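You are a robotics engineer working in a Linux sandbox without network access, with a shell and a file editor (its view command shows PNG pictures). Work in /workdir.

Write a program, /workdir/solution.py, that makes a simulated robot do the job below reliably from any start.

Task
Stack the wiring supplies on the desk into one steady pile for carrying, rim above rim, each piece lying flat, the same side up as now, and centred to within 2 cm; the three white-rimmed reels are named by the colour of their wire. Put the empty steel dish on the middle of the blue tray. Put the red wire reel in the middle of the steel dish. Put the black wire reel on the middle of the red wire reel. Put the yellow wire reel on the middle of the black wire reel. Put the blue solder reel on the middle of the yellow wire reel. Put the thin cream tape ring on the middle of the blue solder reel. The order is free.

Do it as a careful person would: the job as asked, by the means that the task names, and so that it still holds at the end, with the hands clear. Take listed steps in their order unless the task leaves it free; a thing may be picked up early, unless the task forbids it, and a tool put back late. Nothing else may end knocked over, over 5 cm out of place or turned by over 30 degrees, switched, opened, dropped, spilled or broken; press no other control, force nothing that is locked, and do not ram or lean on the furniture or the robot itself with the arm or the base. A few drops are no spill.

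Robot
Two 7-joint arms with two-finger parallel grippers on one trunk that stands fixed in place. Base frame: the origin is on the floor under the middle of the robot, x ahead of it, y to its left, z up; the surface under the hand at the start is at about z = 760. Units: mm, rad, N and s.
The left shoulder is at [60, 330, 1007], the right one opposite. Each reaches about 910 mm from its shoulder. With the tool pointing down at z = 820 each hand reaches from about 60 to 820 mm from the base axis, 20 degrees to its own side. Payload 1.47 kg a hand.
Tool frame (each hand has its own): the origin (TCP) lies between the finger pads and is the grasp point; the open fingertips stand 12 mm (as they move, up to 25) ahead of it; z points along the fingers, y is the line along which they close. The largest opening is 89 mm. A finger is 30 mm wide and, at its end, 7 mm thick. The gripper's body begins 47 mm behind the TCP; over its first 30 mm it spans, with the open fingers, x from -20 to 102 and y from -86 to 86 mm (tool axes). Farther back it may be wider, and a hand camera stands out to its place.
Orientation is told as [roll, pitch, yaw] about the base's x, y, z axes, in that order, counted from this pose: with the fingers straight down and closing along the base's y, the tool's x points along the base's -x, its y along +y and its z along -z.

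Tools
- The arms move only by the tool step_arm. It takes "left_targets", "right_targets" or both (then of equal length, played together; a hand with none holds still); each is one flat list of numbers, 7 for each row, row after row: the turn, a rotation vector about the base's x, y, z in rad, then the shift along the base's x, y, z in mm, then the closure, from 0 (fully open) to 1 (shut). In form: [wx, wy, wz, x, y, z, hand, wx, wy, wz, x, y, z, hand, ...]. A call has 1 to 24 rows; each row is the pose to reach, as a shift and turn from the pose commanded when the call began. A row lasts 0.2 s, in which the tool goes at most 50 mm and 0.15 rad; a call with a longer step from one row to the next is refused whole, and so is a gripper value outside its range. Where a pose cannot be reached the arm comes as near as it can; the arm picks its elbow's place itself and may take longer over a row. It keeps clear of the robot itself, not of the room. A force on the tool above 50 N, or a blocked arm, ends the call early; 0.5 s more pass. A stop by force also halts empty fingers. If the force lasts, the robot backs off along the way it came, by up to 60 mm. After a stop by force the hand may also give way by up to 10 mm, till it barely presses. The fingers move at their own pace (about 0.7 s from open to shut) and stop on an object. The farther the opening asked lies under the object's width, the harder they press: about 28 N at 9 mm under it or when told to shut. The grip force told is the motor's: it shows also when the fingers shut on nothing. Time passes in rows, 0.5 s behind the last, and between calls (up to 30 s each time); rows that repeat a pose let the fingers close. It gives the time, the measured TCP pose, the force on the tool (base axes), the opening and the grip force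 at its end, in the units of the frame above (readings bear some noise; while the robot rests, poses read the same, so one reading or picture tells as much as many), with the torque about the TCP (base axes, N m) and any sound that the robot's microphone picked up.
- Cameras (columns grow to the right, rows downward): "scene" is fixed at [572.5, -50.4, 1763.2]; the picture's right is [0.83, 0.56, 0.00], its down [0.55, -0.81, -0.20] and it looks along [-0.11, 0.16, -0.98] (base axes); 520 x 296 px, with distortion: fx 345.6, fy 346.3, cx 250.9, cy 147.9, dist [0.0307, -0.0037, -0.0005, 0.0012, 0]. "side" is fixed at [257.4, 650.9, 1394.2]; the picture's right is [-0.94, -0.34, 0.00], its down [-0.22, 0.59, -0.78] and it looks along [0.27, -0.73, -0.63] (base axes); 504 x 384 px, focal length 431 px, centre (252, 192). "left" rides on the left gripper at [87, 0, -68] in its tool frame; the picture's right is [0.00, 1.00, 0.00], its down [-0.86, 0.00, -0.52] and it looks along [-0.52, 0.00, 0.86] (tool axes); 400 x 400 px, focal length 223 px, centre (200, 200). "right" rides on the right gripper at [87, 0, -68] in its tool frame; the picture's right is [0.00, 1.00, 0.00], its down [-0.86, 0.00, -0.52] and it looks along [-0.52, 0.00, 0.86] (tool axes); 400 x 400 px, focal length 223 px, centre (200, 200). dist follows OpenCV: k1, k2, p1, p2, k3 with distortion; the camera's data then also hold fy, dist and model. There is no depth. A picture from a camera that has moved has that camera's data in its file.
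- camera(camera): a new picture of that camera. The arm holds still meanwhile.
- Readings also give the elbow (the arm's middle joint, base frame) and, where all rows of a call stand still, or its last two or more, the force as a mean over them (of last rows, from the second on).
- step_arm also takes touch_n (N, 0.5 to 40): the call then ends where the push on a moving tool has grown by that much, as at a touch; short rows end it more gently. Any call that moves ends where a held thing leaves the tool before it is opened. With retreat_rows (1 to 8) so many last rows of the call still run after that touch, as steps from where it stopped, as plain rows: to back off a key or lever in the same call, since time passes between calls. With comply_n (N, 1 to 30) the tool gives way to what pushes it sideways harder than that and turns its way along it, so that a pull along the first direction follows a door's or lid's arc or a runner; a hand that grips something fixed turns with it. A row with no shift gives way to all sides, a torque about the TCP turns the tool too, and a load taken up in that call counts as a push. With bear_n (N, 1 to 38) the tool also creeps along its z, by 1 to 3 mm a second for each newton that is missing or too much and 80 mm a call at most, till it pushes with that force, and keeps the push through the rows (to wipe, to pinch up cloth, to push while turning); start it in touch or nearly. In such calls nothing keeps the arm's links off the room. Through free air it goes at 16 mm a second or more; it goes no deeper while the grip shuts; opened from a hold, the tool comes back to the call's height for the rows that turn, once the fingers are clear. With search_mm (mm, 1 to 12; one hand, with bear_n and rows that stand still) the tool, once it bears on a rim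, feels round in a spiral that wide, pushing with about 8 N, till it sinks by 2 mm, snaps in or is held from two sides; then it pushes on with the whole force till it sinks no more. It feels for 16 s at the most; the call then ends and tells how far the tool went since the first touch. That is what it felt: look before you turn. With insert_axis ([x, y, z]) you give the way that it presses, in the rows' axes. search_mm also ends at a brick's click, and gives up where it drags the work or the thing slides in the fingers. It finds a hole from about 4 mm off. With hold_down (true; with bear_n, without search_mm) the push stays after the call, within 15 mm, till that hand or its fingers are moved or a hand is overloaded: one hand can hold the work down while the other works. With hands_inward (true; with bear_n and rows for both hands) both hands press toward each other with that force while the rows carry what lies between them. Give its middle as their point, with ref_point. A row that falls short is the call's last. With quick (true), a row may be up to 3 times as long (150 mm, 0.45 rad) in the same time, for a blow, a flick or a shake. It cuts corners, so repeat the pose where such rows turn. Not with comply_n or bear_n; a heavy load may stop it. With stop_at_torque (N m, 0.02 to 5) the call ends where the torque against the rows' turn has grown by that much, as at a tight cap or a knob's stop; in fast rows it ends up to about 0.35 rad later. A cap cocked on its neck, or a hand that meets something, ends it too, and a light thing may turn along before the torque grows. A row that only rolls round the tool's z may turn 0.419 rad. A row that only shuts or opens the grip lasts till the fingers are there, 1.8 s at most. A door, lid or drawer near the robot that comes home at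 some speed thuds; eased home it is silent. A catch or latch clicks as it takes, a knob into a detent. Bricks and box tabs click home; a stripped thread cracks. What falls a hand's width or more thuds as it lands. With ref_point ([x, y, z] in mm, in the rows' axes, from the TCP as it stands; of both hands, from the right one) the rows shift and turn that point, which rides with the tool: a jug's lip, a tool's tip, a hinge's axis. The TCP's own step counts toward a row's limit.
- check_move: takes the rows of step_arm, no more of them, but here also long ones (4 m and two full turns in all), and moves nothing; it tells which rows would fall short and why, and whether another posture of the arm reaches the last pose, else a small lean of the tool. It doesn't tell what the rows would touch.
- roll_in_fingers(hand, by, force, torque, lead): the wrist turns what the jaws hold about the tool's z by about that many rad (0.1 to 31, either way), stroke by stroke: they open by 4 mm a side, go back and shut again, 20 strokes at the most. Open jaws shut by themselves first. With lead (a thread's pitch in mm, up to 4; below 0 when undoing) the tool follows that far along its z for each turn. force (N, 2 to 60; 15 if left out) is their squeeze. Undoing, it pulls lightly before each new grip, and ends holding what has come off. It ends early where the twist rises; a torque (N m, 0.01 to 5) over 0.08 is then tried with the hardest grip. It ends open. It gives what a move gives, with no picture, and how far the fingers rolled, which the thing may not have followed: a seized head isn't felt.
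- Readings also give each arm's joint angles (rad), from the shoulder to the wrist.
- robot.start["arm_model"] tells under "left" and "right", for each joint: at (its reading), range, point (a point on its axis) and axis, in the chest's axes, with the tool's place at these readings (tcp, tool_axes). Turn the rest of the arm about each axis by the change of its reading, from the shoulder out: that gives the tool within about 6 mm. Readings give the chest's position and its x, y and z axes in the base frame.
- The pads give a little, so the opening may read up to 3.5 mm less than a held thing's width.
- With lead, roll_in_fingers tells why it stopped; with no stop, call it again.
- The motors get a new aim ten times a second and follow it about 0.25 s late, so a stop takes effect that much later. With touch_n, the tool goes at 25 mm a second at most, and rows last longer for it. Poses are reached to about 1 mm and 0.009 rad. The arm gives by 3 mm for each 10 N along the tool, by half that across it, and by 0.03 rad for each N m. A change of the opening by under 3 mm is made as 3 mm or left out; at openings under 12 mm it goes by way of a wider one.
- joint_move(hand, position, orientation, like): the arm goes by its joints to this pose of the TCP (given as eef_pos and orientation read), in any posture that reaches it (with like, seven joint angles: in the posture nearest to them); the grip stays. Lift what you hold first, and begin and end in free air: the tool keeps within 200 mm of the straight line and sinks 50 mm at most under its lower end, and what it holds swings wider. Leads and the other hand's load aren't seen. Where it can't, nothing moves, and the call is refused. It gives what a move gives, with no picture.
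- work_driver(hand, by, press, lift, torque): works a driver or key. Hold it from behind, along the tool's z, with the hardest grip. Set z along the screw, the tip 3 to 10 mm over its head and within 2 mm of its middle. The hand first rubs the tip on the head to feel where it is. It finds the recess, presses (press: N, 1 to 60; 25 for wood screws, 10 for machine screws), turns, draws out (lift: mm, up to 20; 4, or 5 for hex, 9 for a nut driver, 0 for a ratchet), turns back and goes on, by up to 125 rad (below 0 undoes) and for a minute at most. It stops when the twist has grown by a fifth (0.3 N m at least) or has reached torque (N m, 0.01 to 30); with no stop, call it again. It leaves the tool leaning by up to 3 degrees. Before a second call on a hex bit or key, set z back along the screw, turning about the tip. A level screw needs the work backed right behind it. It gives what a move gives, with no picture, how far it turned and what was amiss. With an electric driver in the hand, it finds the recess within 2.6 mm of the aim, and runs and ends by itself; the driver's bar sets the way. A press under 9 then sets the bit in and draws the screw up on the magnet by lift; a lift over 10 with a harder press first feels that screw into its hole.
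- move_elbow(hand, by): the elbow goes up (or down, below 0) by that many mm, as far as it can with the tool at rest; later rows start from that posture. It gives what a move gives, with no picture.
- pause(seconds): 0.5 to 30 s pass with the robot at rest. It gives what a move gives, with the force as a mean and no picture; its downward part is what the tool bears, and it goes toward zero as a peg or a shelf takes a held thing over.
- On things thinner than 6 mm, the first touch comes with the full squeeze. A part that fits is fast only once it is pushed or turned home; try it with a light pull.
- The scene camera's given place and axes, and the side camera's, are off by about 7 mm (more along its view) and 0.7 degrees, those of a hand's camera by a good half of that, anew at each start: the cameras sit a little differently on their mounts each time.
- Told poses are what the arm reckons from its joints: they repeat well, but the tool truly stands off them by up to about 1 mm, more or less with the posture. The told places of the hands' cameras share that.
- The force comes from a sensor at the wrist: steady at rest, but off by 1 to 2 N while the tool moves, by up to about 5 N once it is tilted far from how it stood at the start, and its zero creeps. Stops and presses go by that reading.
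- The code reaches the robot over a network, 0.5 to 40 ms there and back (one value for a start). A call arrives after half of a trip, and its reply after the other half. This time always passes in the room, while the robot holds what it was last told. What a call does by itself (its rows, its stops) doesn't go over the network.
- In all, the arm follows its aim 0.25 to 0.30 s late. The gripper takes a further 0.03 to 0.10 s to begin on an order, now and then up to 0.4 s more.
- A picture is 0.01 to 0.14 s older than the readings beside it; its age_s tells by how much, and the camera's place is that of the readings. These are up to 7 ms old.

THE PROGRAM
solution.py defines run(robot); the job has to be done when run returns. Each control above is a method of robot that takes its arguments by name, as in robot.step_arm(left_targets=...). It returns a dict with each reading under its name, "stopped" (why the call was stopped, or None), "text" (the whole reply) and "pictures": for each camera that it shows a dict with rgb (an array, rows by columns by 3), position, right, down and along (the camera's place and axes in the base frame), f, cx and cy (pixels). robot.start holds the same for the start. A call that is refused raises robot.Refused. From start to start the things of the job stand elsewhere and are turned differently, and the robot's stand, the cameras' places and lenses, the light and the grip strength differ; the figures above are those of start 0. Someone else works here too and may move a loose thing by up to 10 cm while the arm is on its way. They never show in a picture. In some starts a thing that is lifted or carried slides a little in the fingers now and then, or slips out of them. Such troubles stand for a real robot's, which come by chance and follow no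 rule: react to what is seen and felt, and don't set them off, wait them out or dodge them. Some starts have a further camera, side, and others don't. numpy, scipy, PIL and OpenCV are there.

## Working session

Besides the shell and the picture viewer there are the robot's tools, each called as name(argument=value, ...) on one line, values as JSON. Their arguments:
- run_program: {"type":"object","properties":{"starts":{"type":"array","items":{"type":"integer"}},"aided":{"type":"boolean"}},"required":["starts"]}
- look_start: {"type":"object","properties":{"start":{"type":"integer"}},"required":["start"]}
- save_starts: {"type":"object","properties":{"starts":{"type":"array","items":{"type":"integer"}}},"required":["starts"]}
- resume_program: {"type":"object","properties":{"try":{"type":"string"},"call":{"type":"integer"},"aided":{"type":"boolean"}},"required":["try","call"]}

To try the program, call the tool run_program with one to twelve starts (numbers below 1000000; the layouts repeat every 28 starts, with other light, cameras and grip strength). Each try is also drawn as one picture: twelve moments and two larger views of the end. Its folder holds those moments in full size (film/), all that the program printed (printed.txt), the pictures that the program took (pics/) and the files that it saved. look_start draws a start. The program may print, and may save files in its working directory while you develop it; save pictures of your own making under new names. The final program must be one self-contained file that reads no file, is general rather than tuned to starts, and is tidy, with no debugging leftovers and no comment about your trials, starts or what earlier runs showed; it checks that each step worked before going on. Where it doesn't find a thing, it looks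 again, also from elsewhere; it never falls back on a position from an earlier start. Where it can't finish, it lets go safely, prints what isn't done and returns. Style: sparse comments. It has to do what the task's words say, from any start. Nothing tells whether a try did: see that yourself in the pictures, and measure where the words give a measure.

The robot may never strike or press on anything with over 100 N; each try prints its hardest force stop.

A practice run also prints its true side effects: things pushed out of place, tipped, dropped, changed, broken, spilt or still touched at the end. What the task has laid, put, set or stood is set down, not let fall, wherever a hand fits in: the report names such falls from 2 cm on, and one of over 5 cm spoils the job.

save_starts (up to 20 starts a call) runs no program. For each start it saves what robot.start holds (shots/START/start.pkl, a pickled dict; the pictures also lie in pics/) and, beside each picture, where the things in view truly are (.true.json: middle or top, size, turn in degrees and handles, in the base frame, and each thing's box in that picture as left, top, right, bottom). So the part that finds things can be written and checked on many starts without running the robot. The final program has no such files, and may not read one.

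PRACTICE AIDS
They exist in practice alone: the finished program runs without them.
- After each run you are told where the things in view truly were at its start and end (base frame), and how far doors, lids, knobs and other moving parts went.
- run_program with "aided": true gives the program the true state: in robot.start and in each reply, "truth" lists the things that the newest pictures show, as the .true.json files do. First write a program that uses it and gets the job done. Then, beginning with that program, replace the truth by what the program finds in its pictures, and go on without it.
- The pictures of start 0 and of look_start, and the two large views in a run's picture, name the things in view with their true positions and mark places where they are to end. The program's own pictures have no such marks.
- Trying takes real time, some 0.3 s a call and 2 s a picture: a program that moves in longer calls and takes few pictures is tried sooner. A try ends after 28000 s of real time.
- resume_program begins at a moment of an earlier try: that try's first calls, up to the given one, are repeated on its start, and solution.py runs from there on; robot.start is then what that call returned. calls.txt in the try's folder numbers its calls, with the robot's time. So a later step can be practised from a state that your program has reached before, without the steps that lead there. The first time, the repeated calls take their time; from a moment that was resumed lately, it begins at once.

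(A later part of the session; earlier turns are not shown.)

run_program(starts=[84,85,89,91,95,96,97,100,104,105])

```text
start 84: the program ran to its end; ended at 358 s after 188 calls; force stops 0; side effects: none; picture: runs/021_start84/film.png
truly, at the start (base frame, mm): steel dish middle [408.0, 169.0, 776.0], turned -32.0 degrees; parts tray middle [490.0, -20.0, 770.0], turned 90.0 degrees; wire reel middle [608.0, 42.0, 776.0], turned 145.0 degrees; wire reel middle [494.0, -149.0, 776.0], turned 57.0 degrees; wire reel middle [652.0, -72.0, 776.0], turned -37.0 degrees; solder reel middle [319.0, -18.0, 773.0], turned -108.0 degrees; tape roll middle [827.0, 124.0, 762.0], turned 13.0 degrees; charging lead middle [517.0, 281.0, 762.0]; charging lead plug middle [598.0, 236.0, 763.0], turned -82.0 degrees; screen wipe middle [625.0, 150.0, 763.0], its own corners [[649.0, 134.0, 762.0], [646.0, 169.0, 762.0], [601.0, 166.0, 767.0], [605.0, 131.0, 771.0]], 100% lying open; screen wipe middle [628.0, 129.0, 762.0], its own corners [[668.0, 123.0, 760.0], [620.0, 168.0, 761.0], [590.0, 134.0, 771.0], [636.0, 89.0, 762.0]], 100% lying open; microfibre cloth middle [447.0, -418.0, 761.0], its own corners [[548.0, -498.0, 761.0], [529.0, -322.0, 761.0], [352.0, -340.0, 761.0], [371.0, -516.0, 761.0]], 100% lying open; screen wipe middle [651.0, 121.0, 761.0], its own corners [[689.0, 108.0, 761.0], [678.0, 151.0, 760.0], [614.0, 134.0, 765.0], [625.0, 91.0, 763.0]], 100% lying open; lens film card middle [621.0, 330.0, 761.0], turned 75.0 degrees; lens protector pack middle [718.0, 254.0, 807.0], turned 105.0 degrees; screen protector sleeve middle [606.0, 375.0, 763.0], turned 85.0 degrees
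truly, at the end (base frame, mm): steel dish middle [490.0, -20.0, 780.0], turned -52.0 degrees; parts tray middle [490.0, -20.0, 770.0], turned 90.0 degrees; wire reel middle [490.0, -20.0, 784.0], turned 125.0 degrees; wire reel middle [490.0, -21.0, 816.0], turned 107.0 degrees; wire reel middle [490.0, -21.0, 848.0], turned -17.0 degrees; solder reel middle [490.0, -20.0, 877.0], turned -118.0 degrees; tape roll middle [488.0, -19.0, 892.0], turned -19.0 degrees; microfibre cloth middle [447.0, -418.0, 761.0], its own corners [[548.0, -498.0, 761.0], [529.0, -322.0, 761.0], [352.0, -340.0, 761.0], [371.0, -516.0, 761.0]], 100% lying open; charging lead middle [517.0, 281.0, 762.0]; video signal meter middle [540.0, 570.0, 992.0], turned 85.0 degrees; channel dial middle [565.0, 586.0, 985.0], turned to 0.0 degrees (shut 0.0, open 180.0)
truly, parts that move: channel dial turns from 0 (shut) to 180 (open) degrees: 0 at the start, 0 to 0 on the way, 0 at the end; flight stack case lid turns from 0 (shut) to 170 (open) degrees: -0 at the start, -0 to -0 on the way, -0 at the end; first drone motor bell turns from 0 (shut) to 360 (open) degrees: -0 at the start, -0 to -0 on the way, -0 at the end; second drone motor bell turns from 0 (shut) to 360 (open) degrees: 0 at the start, 0 to 0 on the way, 0 at the end
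[188 t358] The pile is complete.
calls 188 pics 57 cpu 40 wall 344

start 85: the program ran to its end; ended at 639 s after 255 calls; force stops 0; side effects: none; picture: runs/021_start85/film.png
truly, at the start (base frame, mm): steel dish middle [403.0, 223.0, 776.0], turned 172.0 degrees; parts tray middle [363.0, -223.0, 770.0], turned 67.0 degrees; wire reel middle [604.0, -1.0, 776.0], turned -167.0 degrees; wire reel middle [510.0, -190.0, 776.0], turned 90.0 degrees; wire reel middle [597.0, -160.0, 776.0], turned -91.0 degrees; solder reel middle [337.0, -48.0, 773.0], turned -1.0 degrees; tape roll middle [837.0, 282.0, 762.0], turned -17.0 degrees; charging lead middle [517.0, 281.0, 762.0]; charging lead plug middle [598.0, 236.0, 763.0], turned -82.0 degrees; screen wipe middle [625.0, 150.0, 763.0], its own corners [[649.0, 134.0, 762.0], [646.0, 169.0, 762.0], [601.0, 166.0, 767.0], [605.0, 131.0, 771.0]], 100% lying open; screen wipe middle [628.0, 129.0, 762.0], its own corners [[668.0, 123.0, 760.0], [620.0, 168.0, 761.0], [590.0, 134.0, 771.0], [636.0, 89.0, 762.0]], 100% lying open; lens film card middle [621.0, 330.0, 761.0], turned 75.0 degrees; screen wipe middle [651.0, 121.0, 761.0], its own corners [[689.0, 108.0, 761.0], [678.0, 151.0, 760.0], [614.0, 134.0, 765.0], [625.0, 91.0, 763.0]], 100% lying open; lens protector pack middle [718.0, 254.0, 807.0], turned 105.0 degrees; screen protector sleeve middle [606.0, 375.0, 763.0], turned 85.0 degrees; screen protector sleeve middle [627.0, 378.0, 765.0], turned 84.0 degrees
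truly, at the end (base frame, mm): steel dish middle [363.0, -225.0, 780.0], turned 135.0 degrees; parts tray middle [363.0, -223.0, 770.0], turned 67.0 degrees; wire reel middle [363.0, -225.0, 784.0], turned 173.0 degrees; wire reel middle [362.0, -225.0, 816.0], turned 80.0 degrees; wire reel middle [362.0, -226.0, 848.0], turned -91.0 degrees; solder reel middle [361.0, -227.0, 877.0], turned -31.0 degrees; tape roll middle [360.0, -228.0, 892.0], turned -103.0 degrees; microfibre cloth middle [447.0, -418.0, 761.0], its own corners [[548.0, -498.0, 761.0], [529.0, -322.0, 761.0], [352.0, -340.0, 761.0], [371.0, -516.0, 761.0]], 100% lying open; charging lead middle [517.0, 281.0, 762.0]; video signal meter middle [540.0, 570.0, 992.0], turned 85.0 degrees; channel dial middle [565.0, 586.0, 985.0], turned to 0.0 degrees (shut 0.0, open 180.0)
truly, parts that move: channel dial turns from 0 (shut) to 180 (open) degrees: 0 at the start, 0 to 0 on the way, 0 at the end; flight stack case lid turns from 0 (shut) to 170 (open) degrees: -0 at the start, -0 to -0 on the way, -0 at the end; first drone motor bell turns from 0 (shut) to 360 (open) degrees: -0 at the start, -0 to -0 on the way, -0 at the end; second drone motor bell turns from 0 (shut) to 360 (open) degrees: 0 at the start, 0 to 0 on the way, 0 at the end
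[255 t639] The pile is complete.
calls 255 pics 66 cpu 126 wall 563

start 89: the program ran to its end; ended at 357 s after 186 calls; force stops 0; side effects: none; picture: runs/021_start89/film.png
truly, at the start (base frame, mm): steel dish middle [296.0, 144.0, 776.0], turned -125.0 degrees; parts tray middle [410.0, -72.0, 770.0], turned -4.0 degrees; wire reel middle [570.0, 0.0, 776.0], turned 90.0 degrees; wire reel middle [384.0, -199.0, 776.0], turned 71.0 degrees; wire reel middle [571.0, -111.0, 776.0], turned -17.0 degrees; solder reel middle [289.0, 14.0, 773.0], turned 115.0 degrees; tape roll middle [598.0, 208.0, 762.0], turned 134.0 degrees; charging lead middle [467.0, 281.0, 762.0]; charging lead plug middle [548.0, 236.0, 763.0], turned -82.0 degrees; screen wipe middle [575.0, 150.0, 763.0], its own corners [[599.0, 134.0, 762.0], [596.0, 169.0, 762.0], [551.0, 166.0, 767.0], [555.0, 131.0, 771.0]], 100% lying open; screen wipe middle [578.0, 129.0, 762.0], its own corners [[618.0, 123.0, 760.0], [570.0, 168.0, 761.0], [540.0, 134.0, 771.0], [586.0, 89.0, 762.0]], 100% lying open; screen wipe middle [601.0, 121.0, 761.0], its own corners [[639.0, 108.0, 761.0], [628.0, 151.0, 760.0], [564.0, 134.0, 765.0], [575.0, 91.0, 763.0]], 100% lying open; microfibre cloth middle [397.0, -418.0, 761.0], its own corners [[498.0, -498.0, 761.0], [479.0, -322.0, 761.0], [302.0, -340.0, 761.0], [321.0, -516.0, 761.0]], 100% lying open; lens protector pack middle [668.0, 254.0, 807.0], turned 105.0 degrees; lens film card middle [571.0, 330.0, 761.0], turned 75.0 degrees; screen wipe middle [599.0, -416.0, 761.0], its own corners [[625.0, -417.0, 763.0], [616.0, -397.0, 763.0], [574.0, -416.0, 761.0], [583.0, -436.0, 761.0]], 100% lying open
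truly, at the end (base frame, mm): steel dish middle [411.0, -72.0, 780.0], turned -74.0 degrees; parts tray middle [410.0, -72.0, 770.0], turned -4.0 degrees; wire reel middle [411.0, -71.0, 784.0], turned 105.0 degrees; wire reel middle [412.0, -71.0, 816.0], turned 100.0 degrees; wire reel middle [412.0, -71.0, 848.0], turned 3.0 degrees; solder reel middle [412.0, -71.0, 877.0], turned 115.0 degrees; tape roll middle [412.0, -72.0, 892.0], turned 106.0 degrees; microfibre cloth middle [397.0, -418.0, 761.0], its own corners [[498.0, -498.0, 761.0], [479.0, -322.0, 761.0], [302.0, -340.0, 761.0], [321.0, -516.0, 761.0]], 100% lying open; charging lead middle [467.0, 281.0, 762.0]; charging lead plug middle [548.0, 236.0, 763.0], turned -82.0 degrees; screen protector sleeve middle [556.0, 375.0, 763.0], turned 85.0 degrees; lens film card middle [571.0, 330.0, 761.0], turned 75.0 degrees; screen protector sleeve middle [577.0, 378.0, 765.0], turned 84.0 degrees
truly, parts that move: flight stack case lid turns from 0 (shut) to 170 (open) degrees: -0 at the start, -0 to -0 on the way, -0 at the end; first drone motor bell turns from 0 (shut) to 360 (open) degrees: -0 at the start, -0 to -0 on the way, -0 at the end; second drone motor bell turns from 0 (shut) to 360 (open) degrees: 0 at the start, 0 to 0 on the way, 0 at the end
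[141 t278] Setback: the tape ring is not where it was
[186 t357] The pile is complete.
calls 186 pics 58 cpu 42 wall 358

start 91: the program ran to its end; ended at 349 s after 184 calls; force stops 0; side effects: none; picture: runs/021_start91/film.png
truly, at the start (base frame, mm): steel dish middle [345.0, 237.0, 776.0], turned 14.0 degrees; parts tray middle [284.0, -139.0, 770.0], turned 131.0 degrees; wire reel middle [549.0, -23.0, 776.0], turned -98.0 degrees; wire reel middle [460.0, -190.0, 776.0], turned 90.0 degrees; wire reel middle [600.0, -167.0, 776.0], turned 128.0 degrees; solder reel middle [262.0, -9.0, 773.0], turned -59.0 degrees; tape roll middle [490.0, 99.0, 762.0], turned -39.0 degrees; charging lead middle [467.0, 281.0, 762.0]; charging lead plug middle [548.0, 236.0, 763.0], turned -82.0 degrees; screen wipe middle [575.0, 150.0, 763.0], its own corners [[599.0, 134.0, 762.0], [596.0, 169.0, 762.0], [551.0, 166.0, 767.0], [555.0, 131.0, 771.0]], 100% lying open; screen wipe middle [578.0, 129.0, 762.0], its own corners [[618.0, 123.0, 760.0], [570.0, 168.0, 761.0], [540.0, 134.0, 771.0], [586.0, 89.0, 762.0]], 100% lying open; screen wipe middle [601.0, 121.0, 761.0], its own corners [[639.0, 108.0, 761.0], [628.0, 151.0, 760.0], [564.0, 134.0, 765.0], [575.0, 91.0, 763.0]], 100% lying open; microfibre cloth middle [397.0, -418.0, 761.0], its own corners [[498.0, -498.0, 761.0], [479.0, -322.0, 761.0], [302.0, -340.0, 761.0], [321.0, -516.0, 761.0]], 100% lying open; lens protector pack middle [668.0, 254.0, 807.0], turned 105.0 degrees; lens film card middle [571.0, 330.0, 761.0], turned 75.0 degrees; camera glass sleeve middle [683.0, 283.0, 804.0], turned 94.0 degrees
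truly, at the end (base frame, mm): steel dish middle [284.0, -138.0, 780.0], turned 3.0 degrees; parts tray middle [284.0, -139.0, 770.0], turned 131.0 degrees; wire reel middle [284.0, -138.0, 784.0], turned -78.0 degrees; wire reel middle [283.0, -138.0, 816.0], turned 110.0 degrees; wire reel middle [283.0, -137.0, 848.0], turned 149.0 degrees; solder reel middle [282.0, -137.0, 877.0], turned -19.0 degrees; tape roll middle [282.0, -137.0, 892.0], turned -19.0 degrees; microfibre cloth middle [397.0, -418.0, 761.0], its own corners [[498.0, -498.0, 761.0], [479.0, -322.0, 761.0], [302.0, -340.0, 761.0], [321.0, -516.0, 761.0]], 100% lying open; charging lead middle [467.0, 281.0, 762.0]; video signal meter middle [490.0, 570.0, 992.0], turned 85.0 degrees; channel dial middle [515.0, 586.0, 985.0], turned to 0.0 degrees (shut 0.0, open 180.0); charging lead plug middle [548.0, 236.0, 763.0], turned -82.0 degrees; screen protector sleeve middle [556.0, 375.0, 763.0], turned 85.0 degrees; lens film card middle [571.0, 330.0, 761.0], turned 75.0 degrees; screen protector sleeve middle [577.0, 378.0, 765.0], turned 84.0 degrees
truly, parts that move: channel dial turns from 0 (shut) to 180 (open) degrees: 0 at the start, 0 to 0 on the way, 0 at the end; flight stack case lid turns from 0 (shut) to 170 (open) degrees: -0 at the start, -0 to -0 on the way, -0 at the end; first drone motor bell turns from 0 (shut) to 360 (open) degrees: -0 at the start, -0 to -0 on the way, -0 at the end; second drone motor bell turns from 0 (shut) to 360 (open) degrees: 0 at the start, 0 to 0 on the way, 0 at the end
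[184 t349] The pile is complete.
calls 184 pics 57 cpu 39 wall 347

start 95: the program ran to its end; ended at 520 s after 236 calls; force stops 0; side effects: none; picture: runs/021_start95/film.png
truly, at the start (base frame, mm): steel dish middle [474.0, 229.0, 776.0], turned 60.0 degrees; parts tray middle [339.0, -75.0, 770.0], turned 175.0 degrees; wire reel middle [620.0, 50.0, 776.0], turned 90.0 degrees; wire reel middle [414.0, -213.0, 776.0], turned 151.0 degrees; wire reel middle [618.0, -177.0, 776.0], turned 17.0 degrees; solder reel middle [333.0, 39.0, 773.0], turned -162.0 degrees; tape roll middle [828.0, 251.0, 762.0], turned 131.0 degrees; charging lead middle [517.0, 331.0, 762.0]; charging lead plug middle [598.0, 286.0, 763.0], turned -82.0 degrees; screen wipe middle [625.0, 200.0, 763.0], its own corners [[649.0, 184.0, 762.0], [646.0, 219.0, 762.0], [601.0, 216.0, 767.0], [605.0, 181.0, 771.0]], 100% lying open; screen wipe middle [628.0, 179.0, 762.0], its own corners [[668.0, 173.0, 760.0], [620.0, 218.0, 761.0], [590.0, 184.0, 771.0], [636.0, 139.0, 762.0]], 100% lying open; screen wipe middle [651.0, 171.0, 761.0], its own corners [[689.0, 158.0, 761.0], [678.0, 201.0, 760.0], [614.0, 184.0, 765.0], [625.0, 141.0, 763.0]], 100% lying open; lens film card middle [621.0, 380.0, 761.0], turned 75.0 degrees; lens protector pack middle [718.0, 304.0, 807.0], turned 105.0 degrees; screen protector sleeve middle [606.0, 425.0, 763.0], turned 85.0 degrees; screen protector sleeve middle [627.0, 428.0, 765.0], turned 84.0 degrees
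truly, at the end (base frame, mm): steel dish middle [340.0, -74.0, 780.0], turned 80.0 degrees; parts tray middle [339.0, -75.0, 770.0], turned 175.0 degrees; wire reel middle [339.0, -74.0, 784.0], turned 113.0 degrees; wire reel middle [339.0, -75.0, 816.0], turned 171.0 degrees; wire reel middle [339.0, -75.0, 848.0], turned 42.0 degrees; solder reel middle [340.0, -75.0, 877.0], turned 139.0 degrees; tape roll middle [340.0, -75.0, 892.0], turned 38.0 degrees; microfibre cloth middle [447.0, -368.0, 761.0], its own corners [[548.0, -448.0, 761.0], [529.0, -272.0, 761.0], [352.0, -290.0, 761.0], [371.0, -466.0, 761.0]], 100% lying open; charging lead middle [517.0, 331.0, 762.0]; video signal meter middle [540.0, 620.0, 992.0], turned 85.0 degrees
truly, parts that move: flight stack case lid turns from 0 (shut) to 170 (open) degrees: -0 at the start, -0 to -0 on the way, -0 at the end; first drone motor bell turns from 0 (shut) to 360 (open) degrees: -0 at the start, -0 to -0 on the way, -0 at the end; second drone motor bell turns from 0 (shut) to 360 (open) degrees: 0 at the start, 0 to 0 on the way, 0 at the end
[90 t194] Setback: the red wire reel slipped out of the fingers
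[236 t520] The pile is complete.
calls 236 pics 67 cpu 94 wall 480

start 96: the program ran to its end; ended at 353 s after 188 calls; force stops 0; side effects: none; picture: runs/021_start96/film.png
truly, at the start (base frame, mm): steel dish middle [351.0, 247.0, 776.0], turned -87.0 degrees; parts tray middle [432.0, -21.0, 770.0], turned 101.0 degrees; wire reel middle [571.0, 20.0, 776.0], turned 137.0 degrees; wire reel middle [460.0, -140.0, 776.0], turned 90.0 degrees; wire reel middle [634.0, -99.0, 776.0], turned -165.0 degrees; solder reel middle [327.0, 44.0, 773.0], turned 78.0 degrees; tape roll middle [594.0, 244.0, 762.0], turned 112.0 degrees; charging lead plug middle [548.0, 286.0, 763.0], turned -82.0 degrees; charging lead middle [467.0, 331.0, 762.0]; screen wipe middle [575.0, 200.0, 764.0], its own corners [[599.0, 184.0, 764.0], [596.0, 219.0, 762.0], [551.0, 217.0, 766.0], [554.0, 182.0, 772.0]], 100% lying open; screen wipe middle [578.0, 179.0, 762.0], its own corners [[618.0, 173.0, 760.0], [570.0, 218.0, 761.0], [540.0, 184.0, 771.0], [586.0, 139.0, 762.0]], 100% lying open; screen wipe middle [601.0, 171.0, 761.0], its own corners [[639.0, 158.0, 761.0], [627.0, 200.0, 762.0], [564.0, 183.0, 765.0], [575.0, 141.0, 763.0]], 100% lying open; lens protector pack middle [668.0, 304.0, 807.0], turned 105.0 degrees; lens film card middle [571.0, 380.0, 761.0], turned 75.0 degrees; camera glass sleeve middle [683.0, 333.0, 804.0], turned 94.0 degrees; phone charger middle [684.0, 242.0, 770.0], turned 88.0 degrees
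truly, at the end (base frame, mm): steel dish middle [432.0, -22.0, 780.0], turned -107.0 degrees; parts tray middle [432.0, -21.0, 770.0], turned 101.0 degrees; wire reel middle [431.0, -22.0, 784.0], turned 116.0 degrees; wire reel middle [431.0, -21.0, 816.0], turned 140.0 degrees; wire reel middle [432.0, -21.0, 848.0], turned -145.0 degrees; solder reel middle [432.0, -22.0, 877.0], turned 86.0 degrees; tape roll middle [432.0, -22.0, 892.0], turned 57.0 degrees; microfibre cloth middle [397.0, -368.0, 761.0], its own corners [[498.0, -448.0, 761.0], [479.0, -272.0, 761.0], [302.0, -290.0, 761.0], [321.0, -466.0, 761.0]], 100% lying open; charging lead middle [467.0, 331.0, 762.0]; video signal meter middle [490.0, 620.0, 992.0], turned 85.0 degrees; charging lead plug middle [548.0, 286.0, 763.0], turned -82.0 degrees; lens film card middle [571.0, 380.0, 761.0], turned 75.0 degrees; screen protector sleeve middle [556.0, 425.0, 763.0], turned 85.0 degrees; screen wipe middle [575.0, 200.0, 763.0], its own corners [[599.0, 184.0, 764.0], [597.0, 219.0, 762.0], [552.0, 217.0, 766.0], [554.0, 182.0, 772.0]], 100% lying open
truly, parts that move: flight stack case lid turns from 0 (shut) to 170 (open) degrees: -0 at the start, -0 to -0 on the way, -0 at the end; first drone motor bell turns from 0 (shut) to 360 (open) degrees: -0 at the start, -0 to -0 on the way, -0 at the end; second drone motor bell turns from 0 (shut) to 360 (open) degrees: 0 at the start, 0 to 0 on the way, 0 at the end
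[188 t353] The pile is complete.
calls 188 pics 57 cpu 40 wall 352

start 97: the program ran to its end; ended at 378 s after 193 calls; force stops 0; side effects: none; picture: runs/021_start97/film.png
truly, at the start (base frame, mm): steel dish middle [321.0, 32.0, 776.0], turned 6.0 degrees; parts tray middle [440.0, -70.0, 770.0], turned 90.0 degrees; wire reel middle [538.0, -61.0, 776.0], turned -6.0 degrees; wire reel middle [463.0, -196.0, 776.0], turned 149.0 degrees; wire reel middle [637.0, -173.0, 776.0], turned 77.0 degrees; solder reel middle [341.0, -61.0, 773.0], turned 80.0 degrees; tape roll middle [498.0, 67.0, 762.0], turned 72.0 degrees; screen wipe middle [575.0, 100.0, 763.0], its own corners [[599.0, 84.0, 762.0], [596.0, 119.0, 762.0], [551.0, 116.0, 767.0], [555.0, 81.0, 771.0]], 100% lying open; screen wipe middle [578.0, 79.0, 762.0], its own corners [[618.0, 73.0, 760.0], [570.0, 118.0, 761.0], [540.0, 84.0, 771.0], [586.0, 39.0, 762.0]], 100% lying open; screen wipe middle [601.0, 71.0, 761.0], its own corners [[639.0, 58.0, 761.0], [628.0, 101.0, 760.0], [564.0, 84.0, 765.0], [575.0, 41.0, 763.0]], 100% lying open; charging lead plug middle [548.0, 186.0, 763.0], turned -82.0 degrees; lens protector pack middle [668.0, 204.0, 807.0], turned 105.0 degrees; suction cup middle [672.0, 77.0, 770.0], turned 90.0 degrees; phone charger middle [684.0, 142.0, 770.0], turned 88.0 degrees; charging lead middle [467.0, 231.0, 762.0]; camera glass sleeve middle [683.0, 233.0, 804.0], turned 94.0 degrees
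truly, at the end (base frame, mm): steel dish middle [441.0, -69.0, 780.0], turned -53.0 degrees; parts tray middle [440.0, -70.0, 770.0], turned 90.0 degrees; wire reel middle [441.0, -69.0, 784.0], turned 6.0 degrees; wire reel middle [441.0, -69.0, 816.0], turned -172.0 degrees; wire reel middle [441.0, -68.0, 848.0], turned 87.0 degrees; solder reel middle [441.0, -70.0, 877.0], turned 50.0 degrees; tape roll middle [441.0, -70.0, 892.0], turned 12.0 degrees; video signal meter middle [490.0, 520.0, 992.0], turned 85.0 degrees; channel dial middle [515.0, 536.0, 985.0], turned to 0.0 degrees (shut 0.0, open 180.0); battery charger plug middle [337.0, 710.0, 1018.0], turned 90.0 degrees; battery charger cord middle [394.0, 715.0, 952.0]; microfibre cloth middle [397.0, -468.0, 761.0], its own corners [[498.0, -548.0, 761.0], [479.0, -372.0, 761.0], [302.0, -390.0, 761.0], [321.0, -566.0, 761.0]], 100% lying open; stubby antenna middle [600.0, 615.0, 954.0], turned 90.0 degrees; charging lead middle [467.0, 231.0, 762.0]; battery charger middle [515.0, 735.0, 963.0], turned 92.0 degrees; screen protector sleeve middle [556.0, 325.0, 763.0], turned 85.0 degrees
truly, parts that move: channel dial turns from 0 (shut) to 180 (open) degrees: 0 at the start, 0 to 0 on the way, 0 at the end; flight stack case lid turns from 0 (shut) to 170 (open) degrees: -0 at the start, -0 to -0 on the way, -0 at the end; first drone motor bell turns from 0 (shut) to 360 (open) degrees: -0 at the start, -0 to -0 on the way, -0 at the end; second drone motor bell turns from 0 (shut) to 360 (open) degrees: 0 at the start, 0 to 0 on the way, 0 at the end
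[163 t325] Setback: the blue solder reel is not where it was
[193 t378] The pile is complete.
calls 193 pics 60 cpu 42 wall 350

start 100: the program ran to its end; ended at 362 s after 188 calls; force stops 0; side effects: none; picture: runs/021_start100/film.png
truly, at the start (base frame, mm): steel dish middle [308.0, 209.0, 776.0], turned -166.0 degrees; parts tray middle [490.0, -70.0, 770.0], turned 90.0 degrees; wire reel middle [607.0, -77.0, 776.0], turned 61.0 degrees; wire reel middle [451.0, -245.0, 776.0], turned -116.0 degrees; wire reel middle [658.0, -228.0, 776.0], turned -106.0 degrees; solder reel middle [344.0, -179.0, 773.0], turned 152.0 degrees; tape roll middle [632.0, 143.0, 762.0], turned 84.0 degrees; charging lead middle [517.0, 231.0, 762.0]; charging lead plug middle [598.0, 186.0, 763.0], turned -82.0 degrees; screen wipe middle [625.0, 100.0, 764.0], its own corners [[649.0, 84.0, 764.0], [646.0, 119.0, 762.0], [601.0, 116.0, 766.0], [605.0, 81.0, 772.0]], 100% lying open; screen wipe middle [628.0, 79.0, 762.0], its own corners [[668.0, 73.0, 760.0], [620.0, 118.0, 761.0], [590.0, 84.0, 771.0], [636.0, 39.0, 762.0]], 100% lying open; screen wipe middle [651.0, 71.0, 761.0], its own corners [[689.0, 58.0, 761.0], [677.0, 101.0, 762.0], [614.0, 84.0, 765.0], [625.0, 41.0, 763.0]], 100% lying open; lens film card middle [621.0, 280.0, 761.0], turned 75.0 degrees; lens protector pack middle [718.0, 204.0, 807.0], turned 105.0 degrees; screen protector sleeve middle [606.0, 325.0, 763.0], turned 85.0 degrees; screen protector sleeve middle [627.0, 328.0, 765.0], turned 84.0 degrees
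truly, at the end (base frame, mm): steel dish middle [489.0, -70.0, 780.0], turned -175.0 degrees; parts tray middle [490.0, -70.0, 770.0], turned 90.0 degrees; wire reel middle [490.0, -70.0, 784.0], turned 51.0 degrees; wire reel middle [490.0, -70.0, 816.0], turned -96.0 degrees; wire reel middle [491.0, -70.0, 848.0], turned -86.0 degrees; solder reel middle [491.0, -69.0, 877.0], turned 151.0 degrees; tape roll middle [493.0, -68.0, 892.0], turned 13.0 degrees; charging lead middle [517.0, 231.0, 762.0]; microfibre cloth middle [447.0, -468.0, 761.0], its own corners [[548.0, -548.0, 761.0], [529.0, -372.0, 761.0], [352.0, -390.0, 761.0], [371.0, -566.0, 761.0]], 100% lying open
truly, parts that move: flight stack case lid turns from 0 (shut) to 170 (open) degrees: -0 at the start, -0 to -0 on the way, -0 at the end; first drone motor bell turns from 0 (shut) to 360 (open) degrees: -0 at the start, -0 to -0 on the way, -0 at the end; second drone motor bell turns from 0 (shut) to 360 (open) degrees: 0 at the start, 0 to 0 on the way, 0 at the end
[188 t362] The pile is complete.
calls 188 pics 57 cpu 40 wall 345

start 104: the program ran to its end; ended at 357 s after 187 calls; force stops 0; side effects: none; picture: runs/021_start104/film.png
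truly, at the start (base frame, mm): steel dish middle [357.0, 258.0, 776.0], turned 120.0 degrees; parts tray middle [490.0, 30.0, 770.0], turned 90.0 degrees; wire reel middle [603.0, 91.0, 776.0], turned 68.0 degrees; wire reel middle [510.0, -116.0, 776.0], turned -82.0 degrees; wire reel middle [658.0, -85.0, 776.0], turned -47.0 degrees; solder reel middle [355.0, -15.0, 773.0], turned 101.0 degrees; tape roll middle [648.0, 253.0, 762.0], turned -110.0 degrees; charging lead middle [517.0, 331.0, 762.0]; microfibre cloth middle [447.0, -368.0, 761.0], its own corners [[548.0, -448.0, 761.0], [529.0, -272.0, 761.0], [352.0, -290.0, 761.0], [371.0, -466.0, 761.0]], 100% lying open; charging lead plug middle [598.0, 286.0, 763.0], turned -82.0 degrees; screen wipe middle [625.0, 200.0, 763.0], its own corners [[649.0, 183.0, 762.0], [646.0, 219.0, 762.0], [601.0, 216.0, 767.0], [605.0, 181.0, 771.0]], 100% lying open; screen wipe middle [628.0, 178.0, 762.0], its own corners [[668.0, 173.0, 760.0], [620.0, 218.0, 761.0], [590.0, 184.0, 771.0], [636.0, 139.0, 762.0]], 100% lying open; screen wipe middle [651.0, 171.0, 761.0], its own corners [[689.0, 158.0, 761.0], [678.0, 200.0, 760.0], [614.0, 183.0, 765.0], [625.0, 141.0, 763.0]], 100% lying open; screen wipe middle [649.0, -367.0, 761.0], its own corners [[674.0, -367.0, 763.0], [666.0, -347.0, 763.0], [624.0, -366.0, 761.0], [633.0, -386.0, 761.0]], 100% lying open; lens film card middle [621.0, 379.0, 761.0], turned 75.0 degrees; lens protector pack middle [718.0, 304.0, 807.0], turned 105.0 degrees
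truly, at the end (base frame, mm): steel dish middle [490.0, 32.0, 780.0], turned 97.0 degrees; parts tray middle [490.0, 30.0, 770.0], turned 90.0 degrees; wire reel middle [490.0, 32.0, 784.0], turned 42.0 degrees; wire reel middle [490.0, 32.0, 816.0], turned -74.0 degrees; wire reel middle [491.0, 32.0, 848.0], turned -26.0 degrees; solder reel middle [490.0, 32.0, 877.0], turned 92.0 degrees; tape roll middle [489.0, 32.0, 892.0], turned -171.0 degrees; microfibre cloth middle [447.0, -368.0, 761.0], its own corners [[548.0, -448.0, 761.0], [529.0, -272.0, 761.0], [352.0, -290.0, 761.0], [371.0, -466.0, 761.0]], 100% lying open; charging lead middle [517.0, 331.0, 762.0]; video signal meter middle [540.0, 620.0, 992.0], turned 85.0 degrees; charging lead plug middle [598.0, 286.0, 763.0], turned -82.0 degrees
truly, parts that move: flight stack case lid turns from 0 (shut) to 170 (open) degrees: -0 at the start, -0 to -0 on the way, -0 at the end; first drone motor bell turns from 0 (shut) to 360 (open) degrees: -0 at the start, -0 to -0 on the way, -0 at the end; second drone motor bell turns from 0 (shut) to 360 (open) degrees: 0 at the start, 0 to 0 on the way, 0 at the end
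[99 t202] Setback: the black wire reel is not where it was
[187 t356] The pile is complete.
calls 187 pics 58 cpu 41 wall 364

start 105: the program ran to its end; ended at 342 s after 182 calls; force stops 0; side effects: none; picture: runs/021_start105/film.png
truly, at the start (base frame, mm): steel dish middle [288.0, 220.0, 776.0], turned -127.0 degrees; parts tray middle [293.0, -247.0, 770.0], turned -59.0 degrees; wire reel middle [554.0, -111.0, 776.0], turned -162.0 degrees; wire reel middle [443.0, -289.0, 776.0], turned -140.0 degrees; wire reel middle [588.0, -233.0, 776.0], turned -179.0 degrees; solder reel middle [258.0, -104.0, 773.0], turned 50.0 degrees; tape roll middle [674.0, -51.0, 762.0], turned 55.0 degrees; microfibre cloth middle [397.0, -518.0, 761.0], its own corners [[498.0, -598.0, 761.0], [479.0, -422.0, 761.0], [302.0, -440.0, 761.0], [321.0, -616.0, 761.0]], 100% lying open; charging lead middle [467.0, 181.0, 762.0]; charging lead plug middle [548.0, 136.0, 763.0], turned -82.0 degrees; screen wipe middle [575.0, 50.0, 763.0], its own corners [[599.0, 34.0, 762.0], [596.0, 69.0, 762.0], [551.0, 66.0, 767.0], [555.0, 31.0, 771.0]], 100% lying open; screen wipe middle [599.0, -516.0, 761.0], its own corners [[625.0, -517.0, 763.0], [616.0, -497.0, 763.0], [574.0, -516.0, 761.0], [583.0, -536.0, 761.0]], 100% lying open; screen wipe middle [578.0, 29.0, 762.0], its own corners [[618.0, 23.0, 760.0], [570.0, 68.0, 761.0], [540.0, 34.0, 771.0], [586.0, -11.0, 762.0]], 100% lying open; screen wipe middle [601.0, 21.0, 761.0], its own corners [[639.0, 8.0, 761.0], [628.0, 51.0, 760.0], [564.0, 34.0, 765.0], [575.0, -9.0, 763.0]], 100% lying open; lens protector pack middle [668.0, 154.0, 807.0], turned 105.0 degrees; lens film card middle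 [571.0, 230.0, 761.0], turned 75.0 degrees
truly, at the end (base frame, mm): steel dish middle [293.0, -245.0, 780.0], turned -137.0 degrees; parts tray middle [293.0, -247.0, 770.0], turned -59.0 degrees; wire reel middle [293.0, -245.0, 784.0], turned -154.0 degrees; wire reel middle [293.0, -245.0, 816.0], turned -131.0 degrees; wire reel middle [294.0, -245.0, 848.0], turned -169.0 degrees; solder reel middle [294.0, -246.0, 877.0], turned 19.0 degrees; tape roll middle [293.0, -245.0, 892.0], turned 38.0 degrees; video signal meter middle [490.0, 470.0, 992.0], turned 85.0 degrees; charging lead middle [467.0, 181.0, 762.0]; microfibre cloth middle [397.0, -518.0, 761.0], its own corners [[498.0, -598.0, 761.0], [479.0, -422.0, 761.0], [302.0, -440.0, 761.0], [321.0, -616.0, 761.0]], 100% lying open; screen protector sleeve middle [556.0, 275.0, 763.0], turned 85.0 degrees; screen protector sleeve middle [577.0, 278.0, 765.0], turned 84.0 degrees; lens film card middle [571.0, 230.0, 761.0], turned 75.0 degrees; charging lead plug middle [548.0, 136.0, 763.0], turned -82.0 degrees
truly, parts that move: first drone motor bell turns from 0 (shut) to 360 (open) degrees: -0 at the start, -0 to -0 on the way, -0 at the end; second drone motor bell turns from 0 (shut) to 360 (open) degrees: 0 at the start, 0 to 0 on the way, 0 at the end; flight stack case lid turns from 0 (shut) to 170 (open) degrees: -0 at the start, -0 to -0 on the way, -0 at the end; throttle stick gimbal turns from -26 (shut) to 26 (open) degrees: -0 at the start, -0 to -0 on the way, -0 at the end; throttle stick turns from -26 (shut) to 26 (open) degrees: -26 at the start, -26 to -26 on the way, -26 at the end
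[140 t278] Setback: the tape ring is not where it was
[182 t342] The pile is complete.
calls 182 pics 58 cpu 39 wall 335
```

```bash
cd /workdir; ls; ls dev | head -100; wc -l dev/p?.py solution.py; cat dev/build.sh
```

```text
dev
pics
runs
shots
solution.py
start0
a.txt
b.txt
bak
bak2
base.py
base2.py
build.sh
c1.py
c2.py
c3.py
c4.py
clean.py
cloud0.pkl
cloud1.pkl
cloud10.pkl
cloud11.pkl
cloud13.pkl
cloud16.pkl
cloud18.pkl
cloud20.pkl
cloud21.pkl
cloud25.pkl
cloud5.pkl
cloud6.pkl
col.npy
collect.py
dbg.py
e1.py
e10.py
e11.py
e12.py
e2.py
e3.py
e4.py
e5.py
e6.py
e7.py
e8.py
e9.py
ed.py
ev.sh
kin.py
lib.py
m_left.png
m_scene.png
m_side.png
map_009_start29.pkl
map_009_start39.pkl
map_009_start48.pkl
map_009_start53.pkl
map_011_start18.pkl
map_011_start53.pkl
map_012_start29.pkl
map_012_start39.pkl
map_012_start5.pkl
mont.py
o.png
o2.png
o_009_start29.png
o_009_start39.png
o_009_start48.png
o_009_start53.png
o_011_start18.png
o_011_start53.png
o_012_start29.png
o_012_start39.png
o_012_start5.png
p1.py
p1_old.py
p2.py
p2_b.py
p2_old.py
p3.py
p4.py
p4_b.py
p5.py
p5_b.py
r1.py
raw_009_start29.pkl
raw_009_start53.pkl
reels.pkl
rp.py
s2.py
srch.py
srch2.py
st1.py
summ.py
t1.py
t10.py
t11.py
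t12.py
t13.py
t14.py
t15.py
t16.py
t17.py
t18.py
t19.py
t2.py
t20.py
   189 dev/p1.py
   320 dev/p2.py
   111 dev/p3.py
   227 dev/p4.py
   466 dev/p5.py
  1372 solution.py
  2685 total
#!/bin/bash
cd /workdir/dev; cat p1.py p2.py p3.py p4.py p5.py > clean.py
if [ "$1" = clean ]; then cp clean.py ../solution.py; else cat clean.py dbg.py > ../solution.py; fi
python3 -c "import ast;ast.parse(open('../solution.py').read())"; wc -l ../solution.py
```

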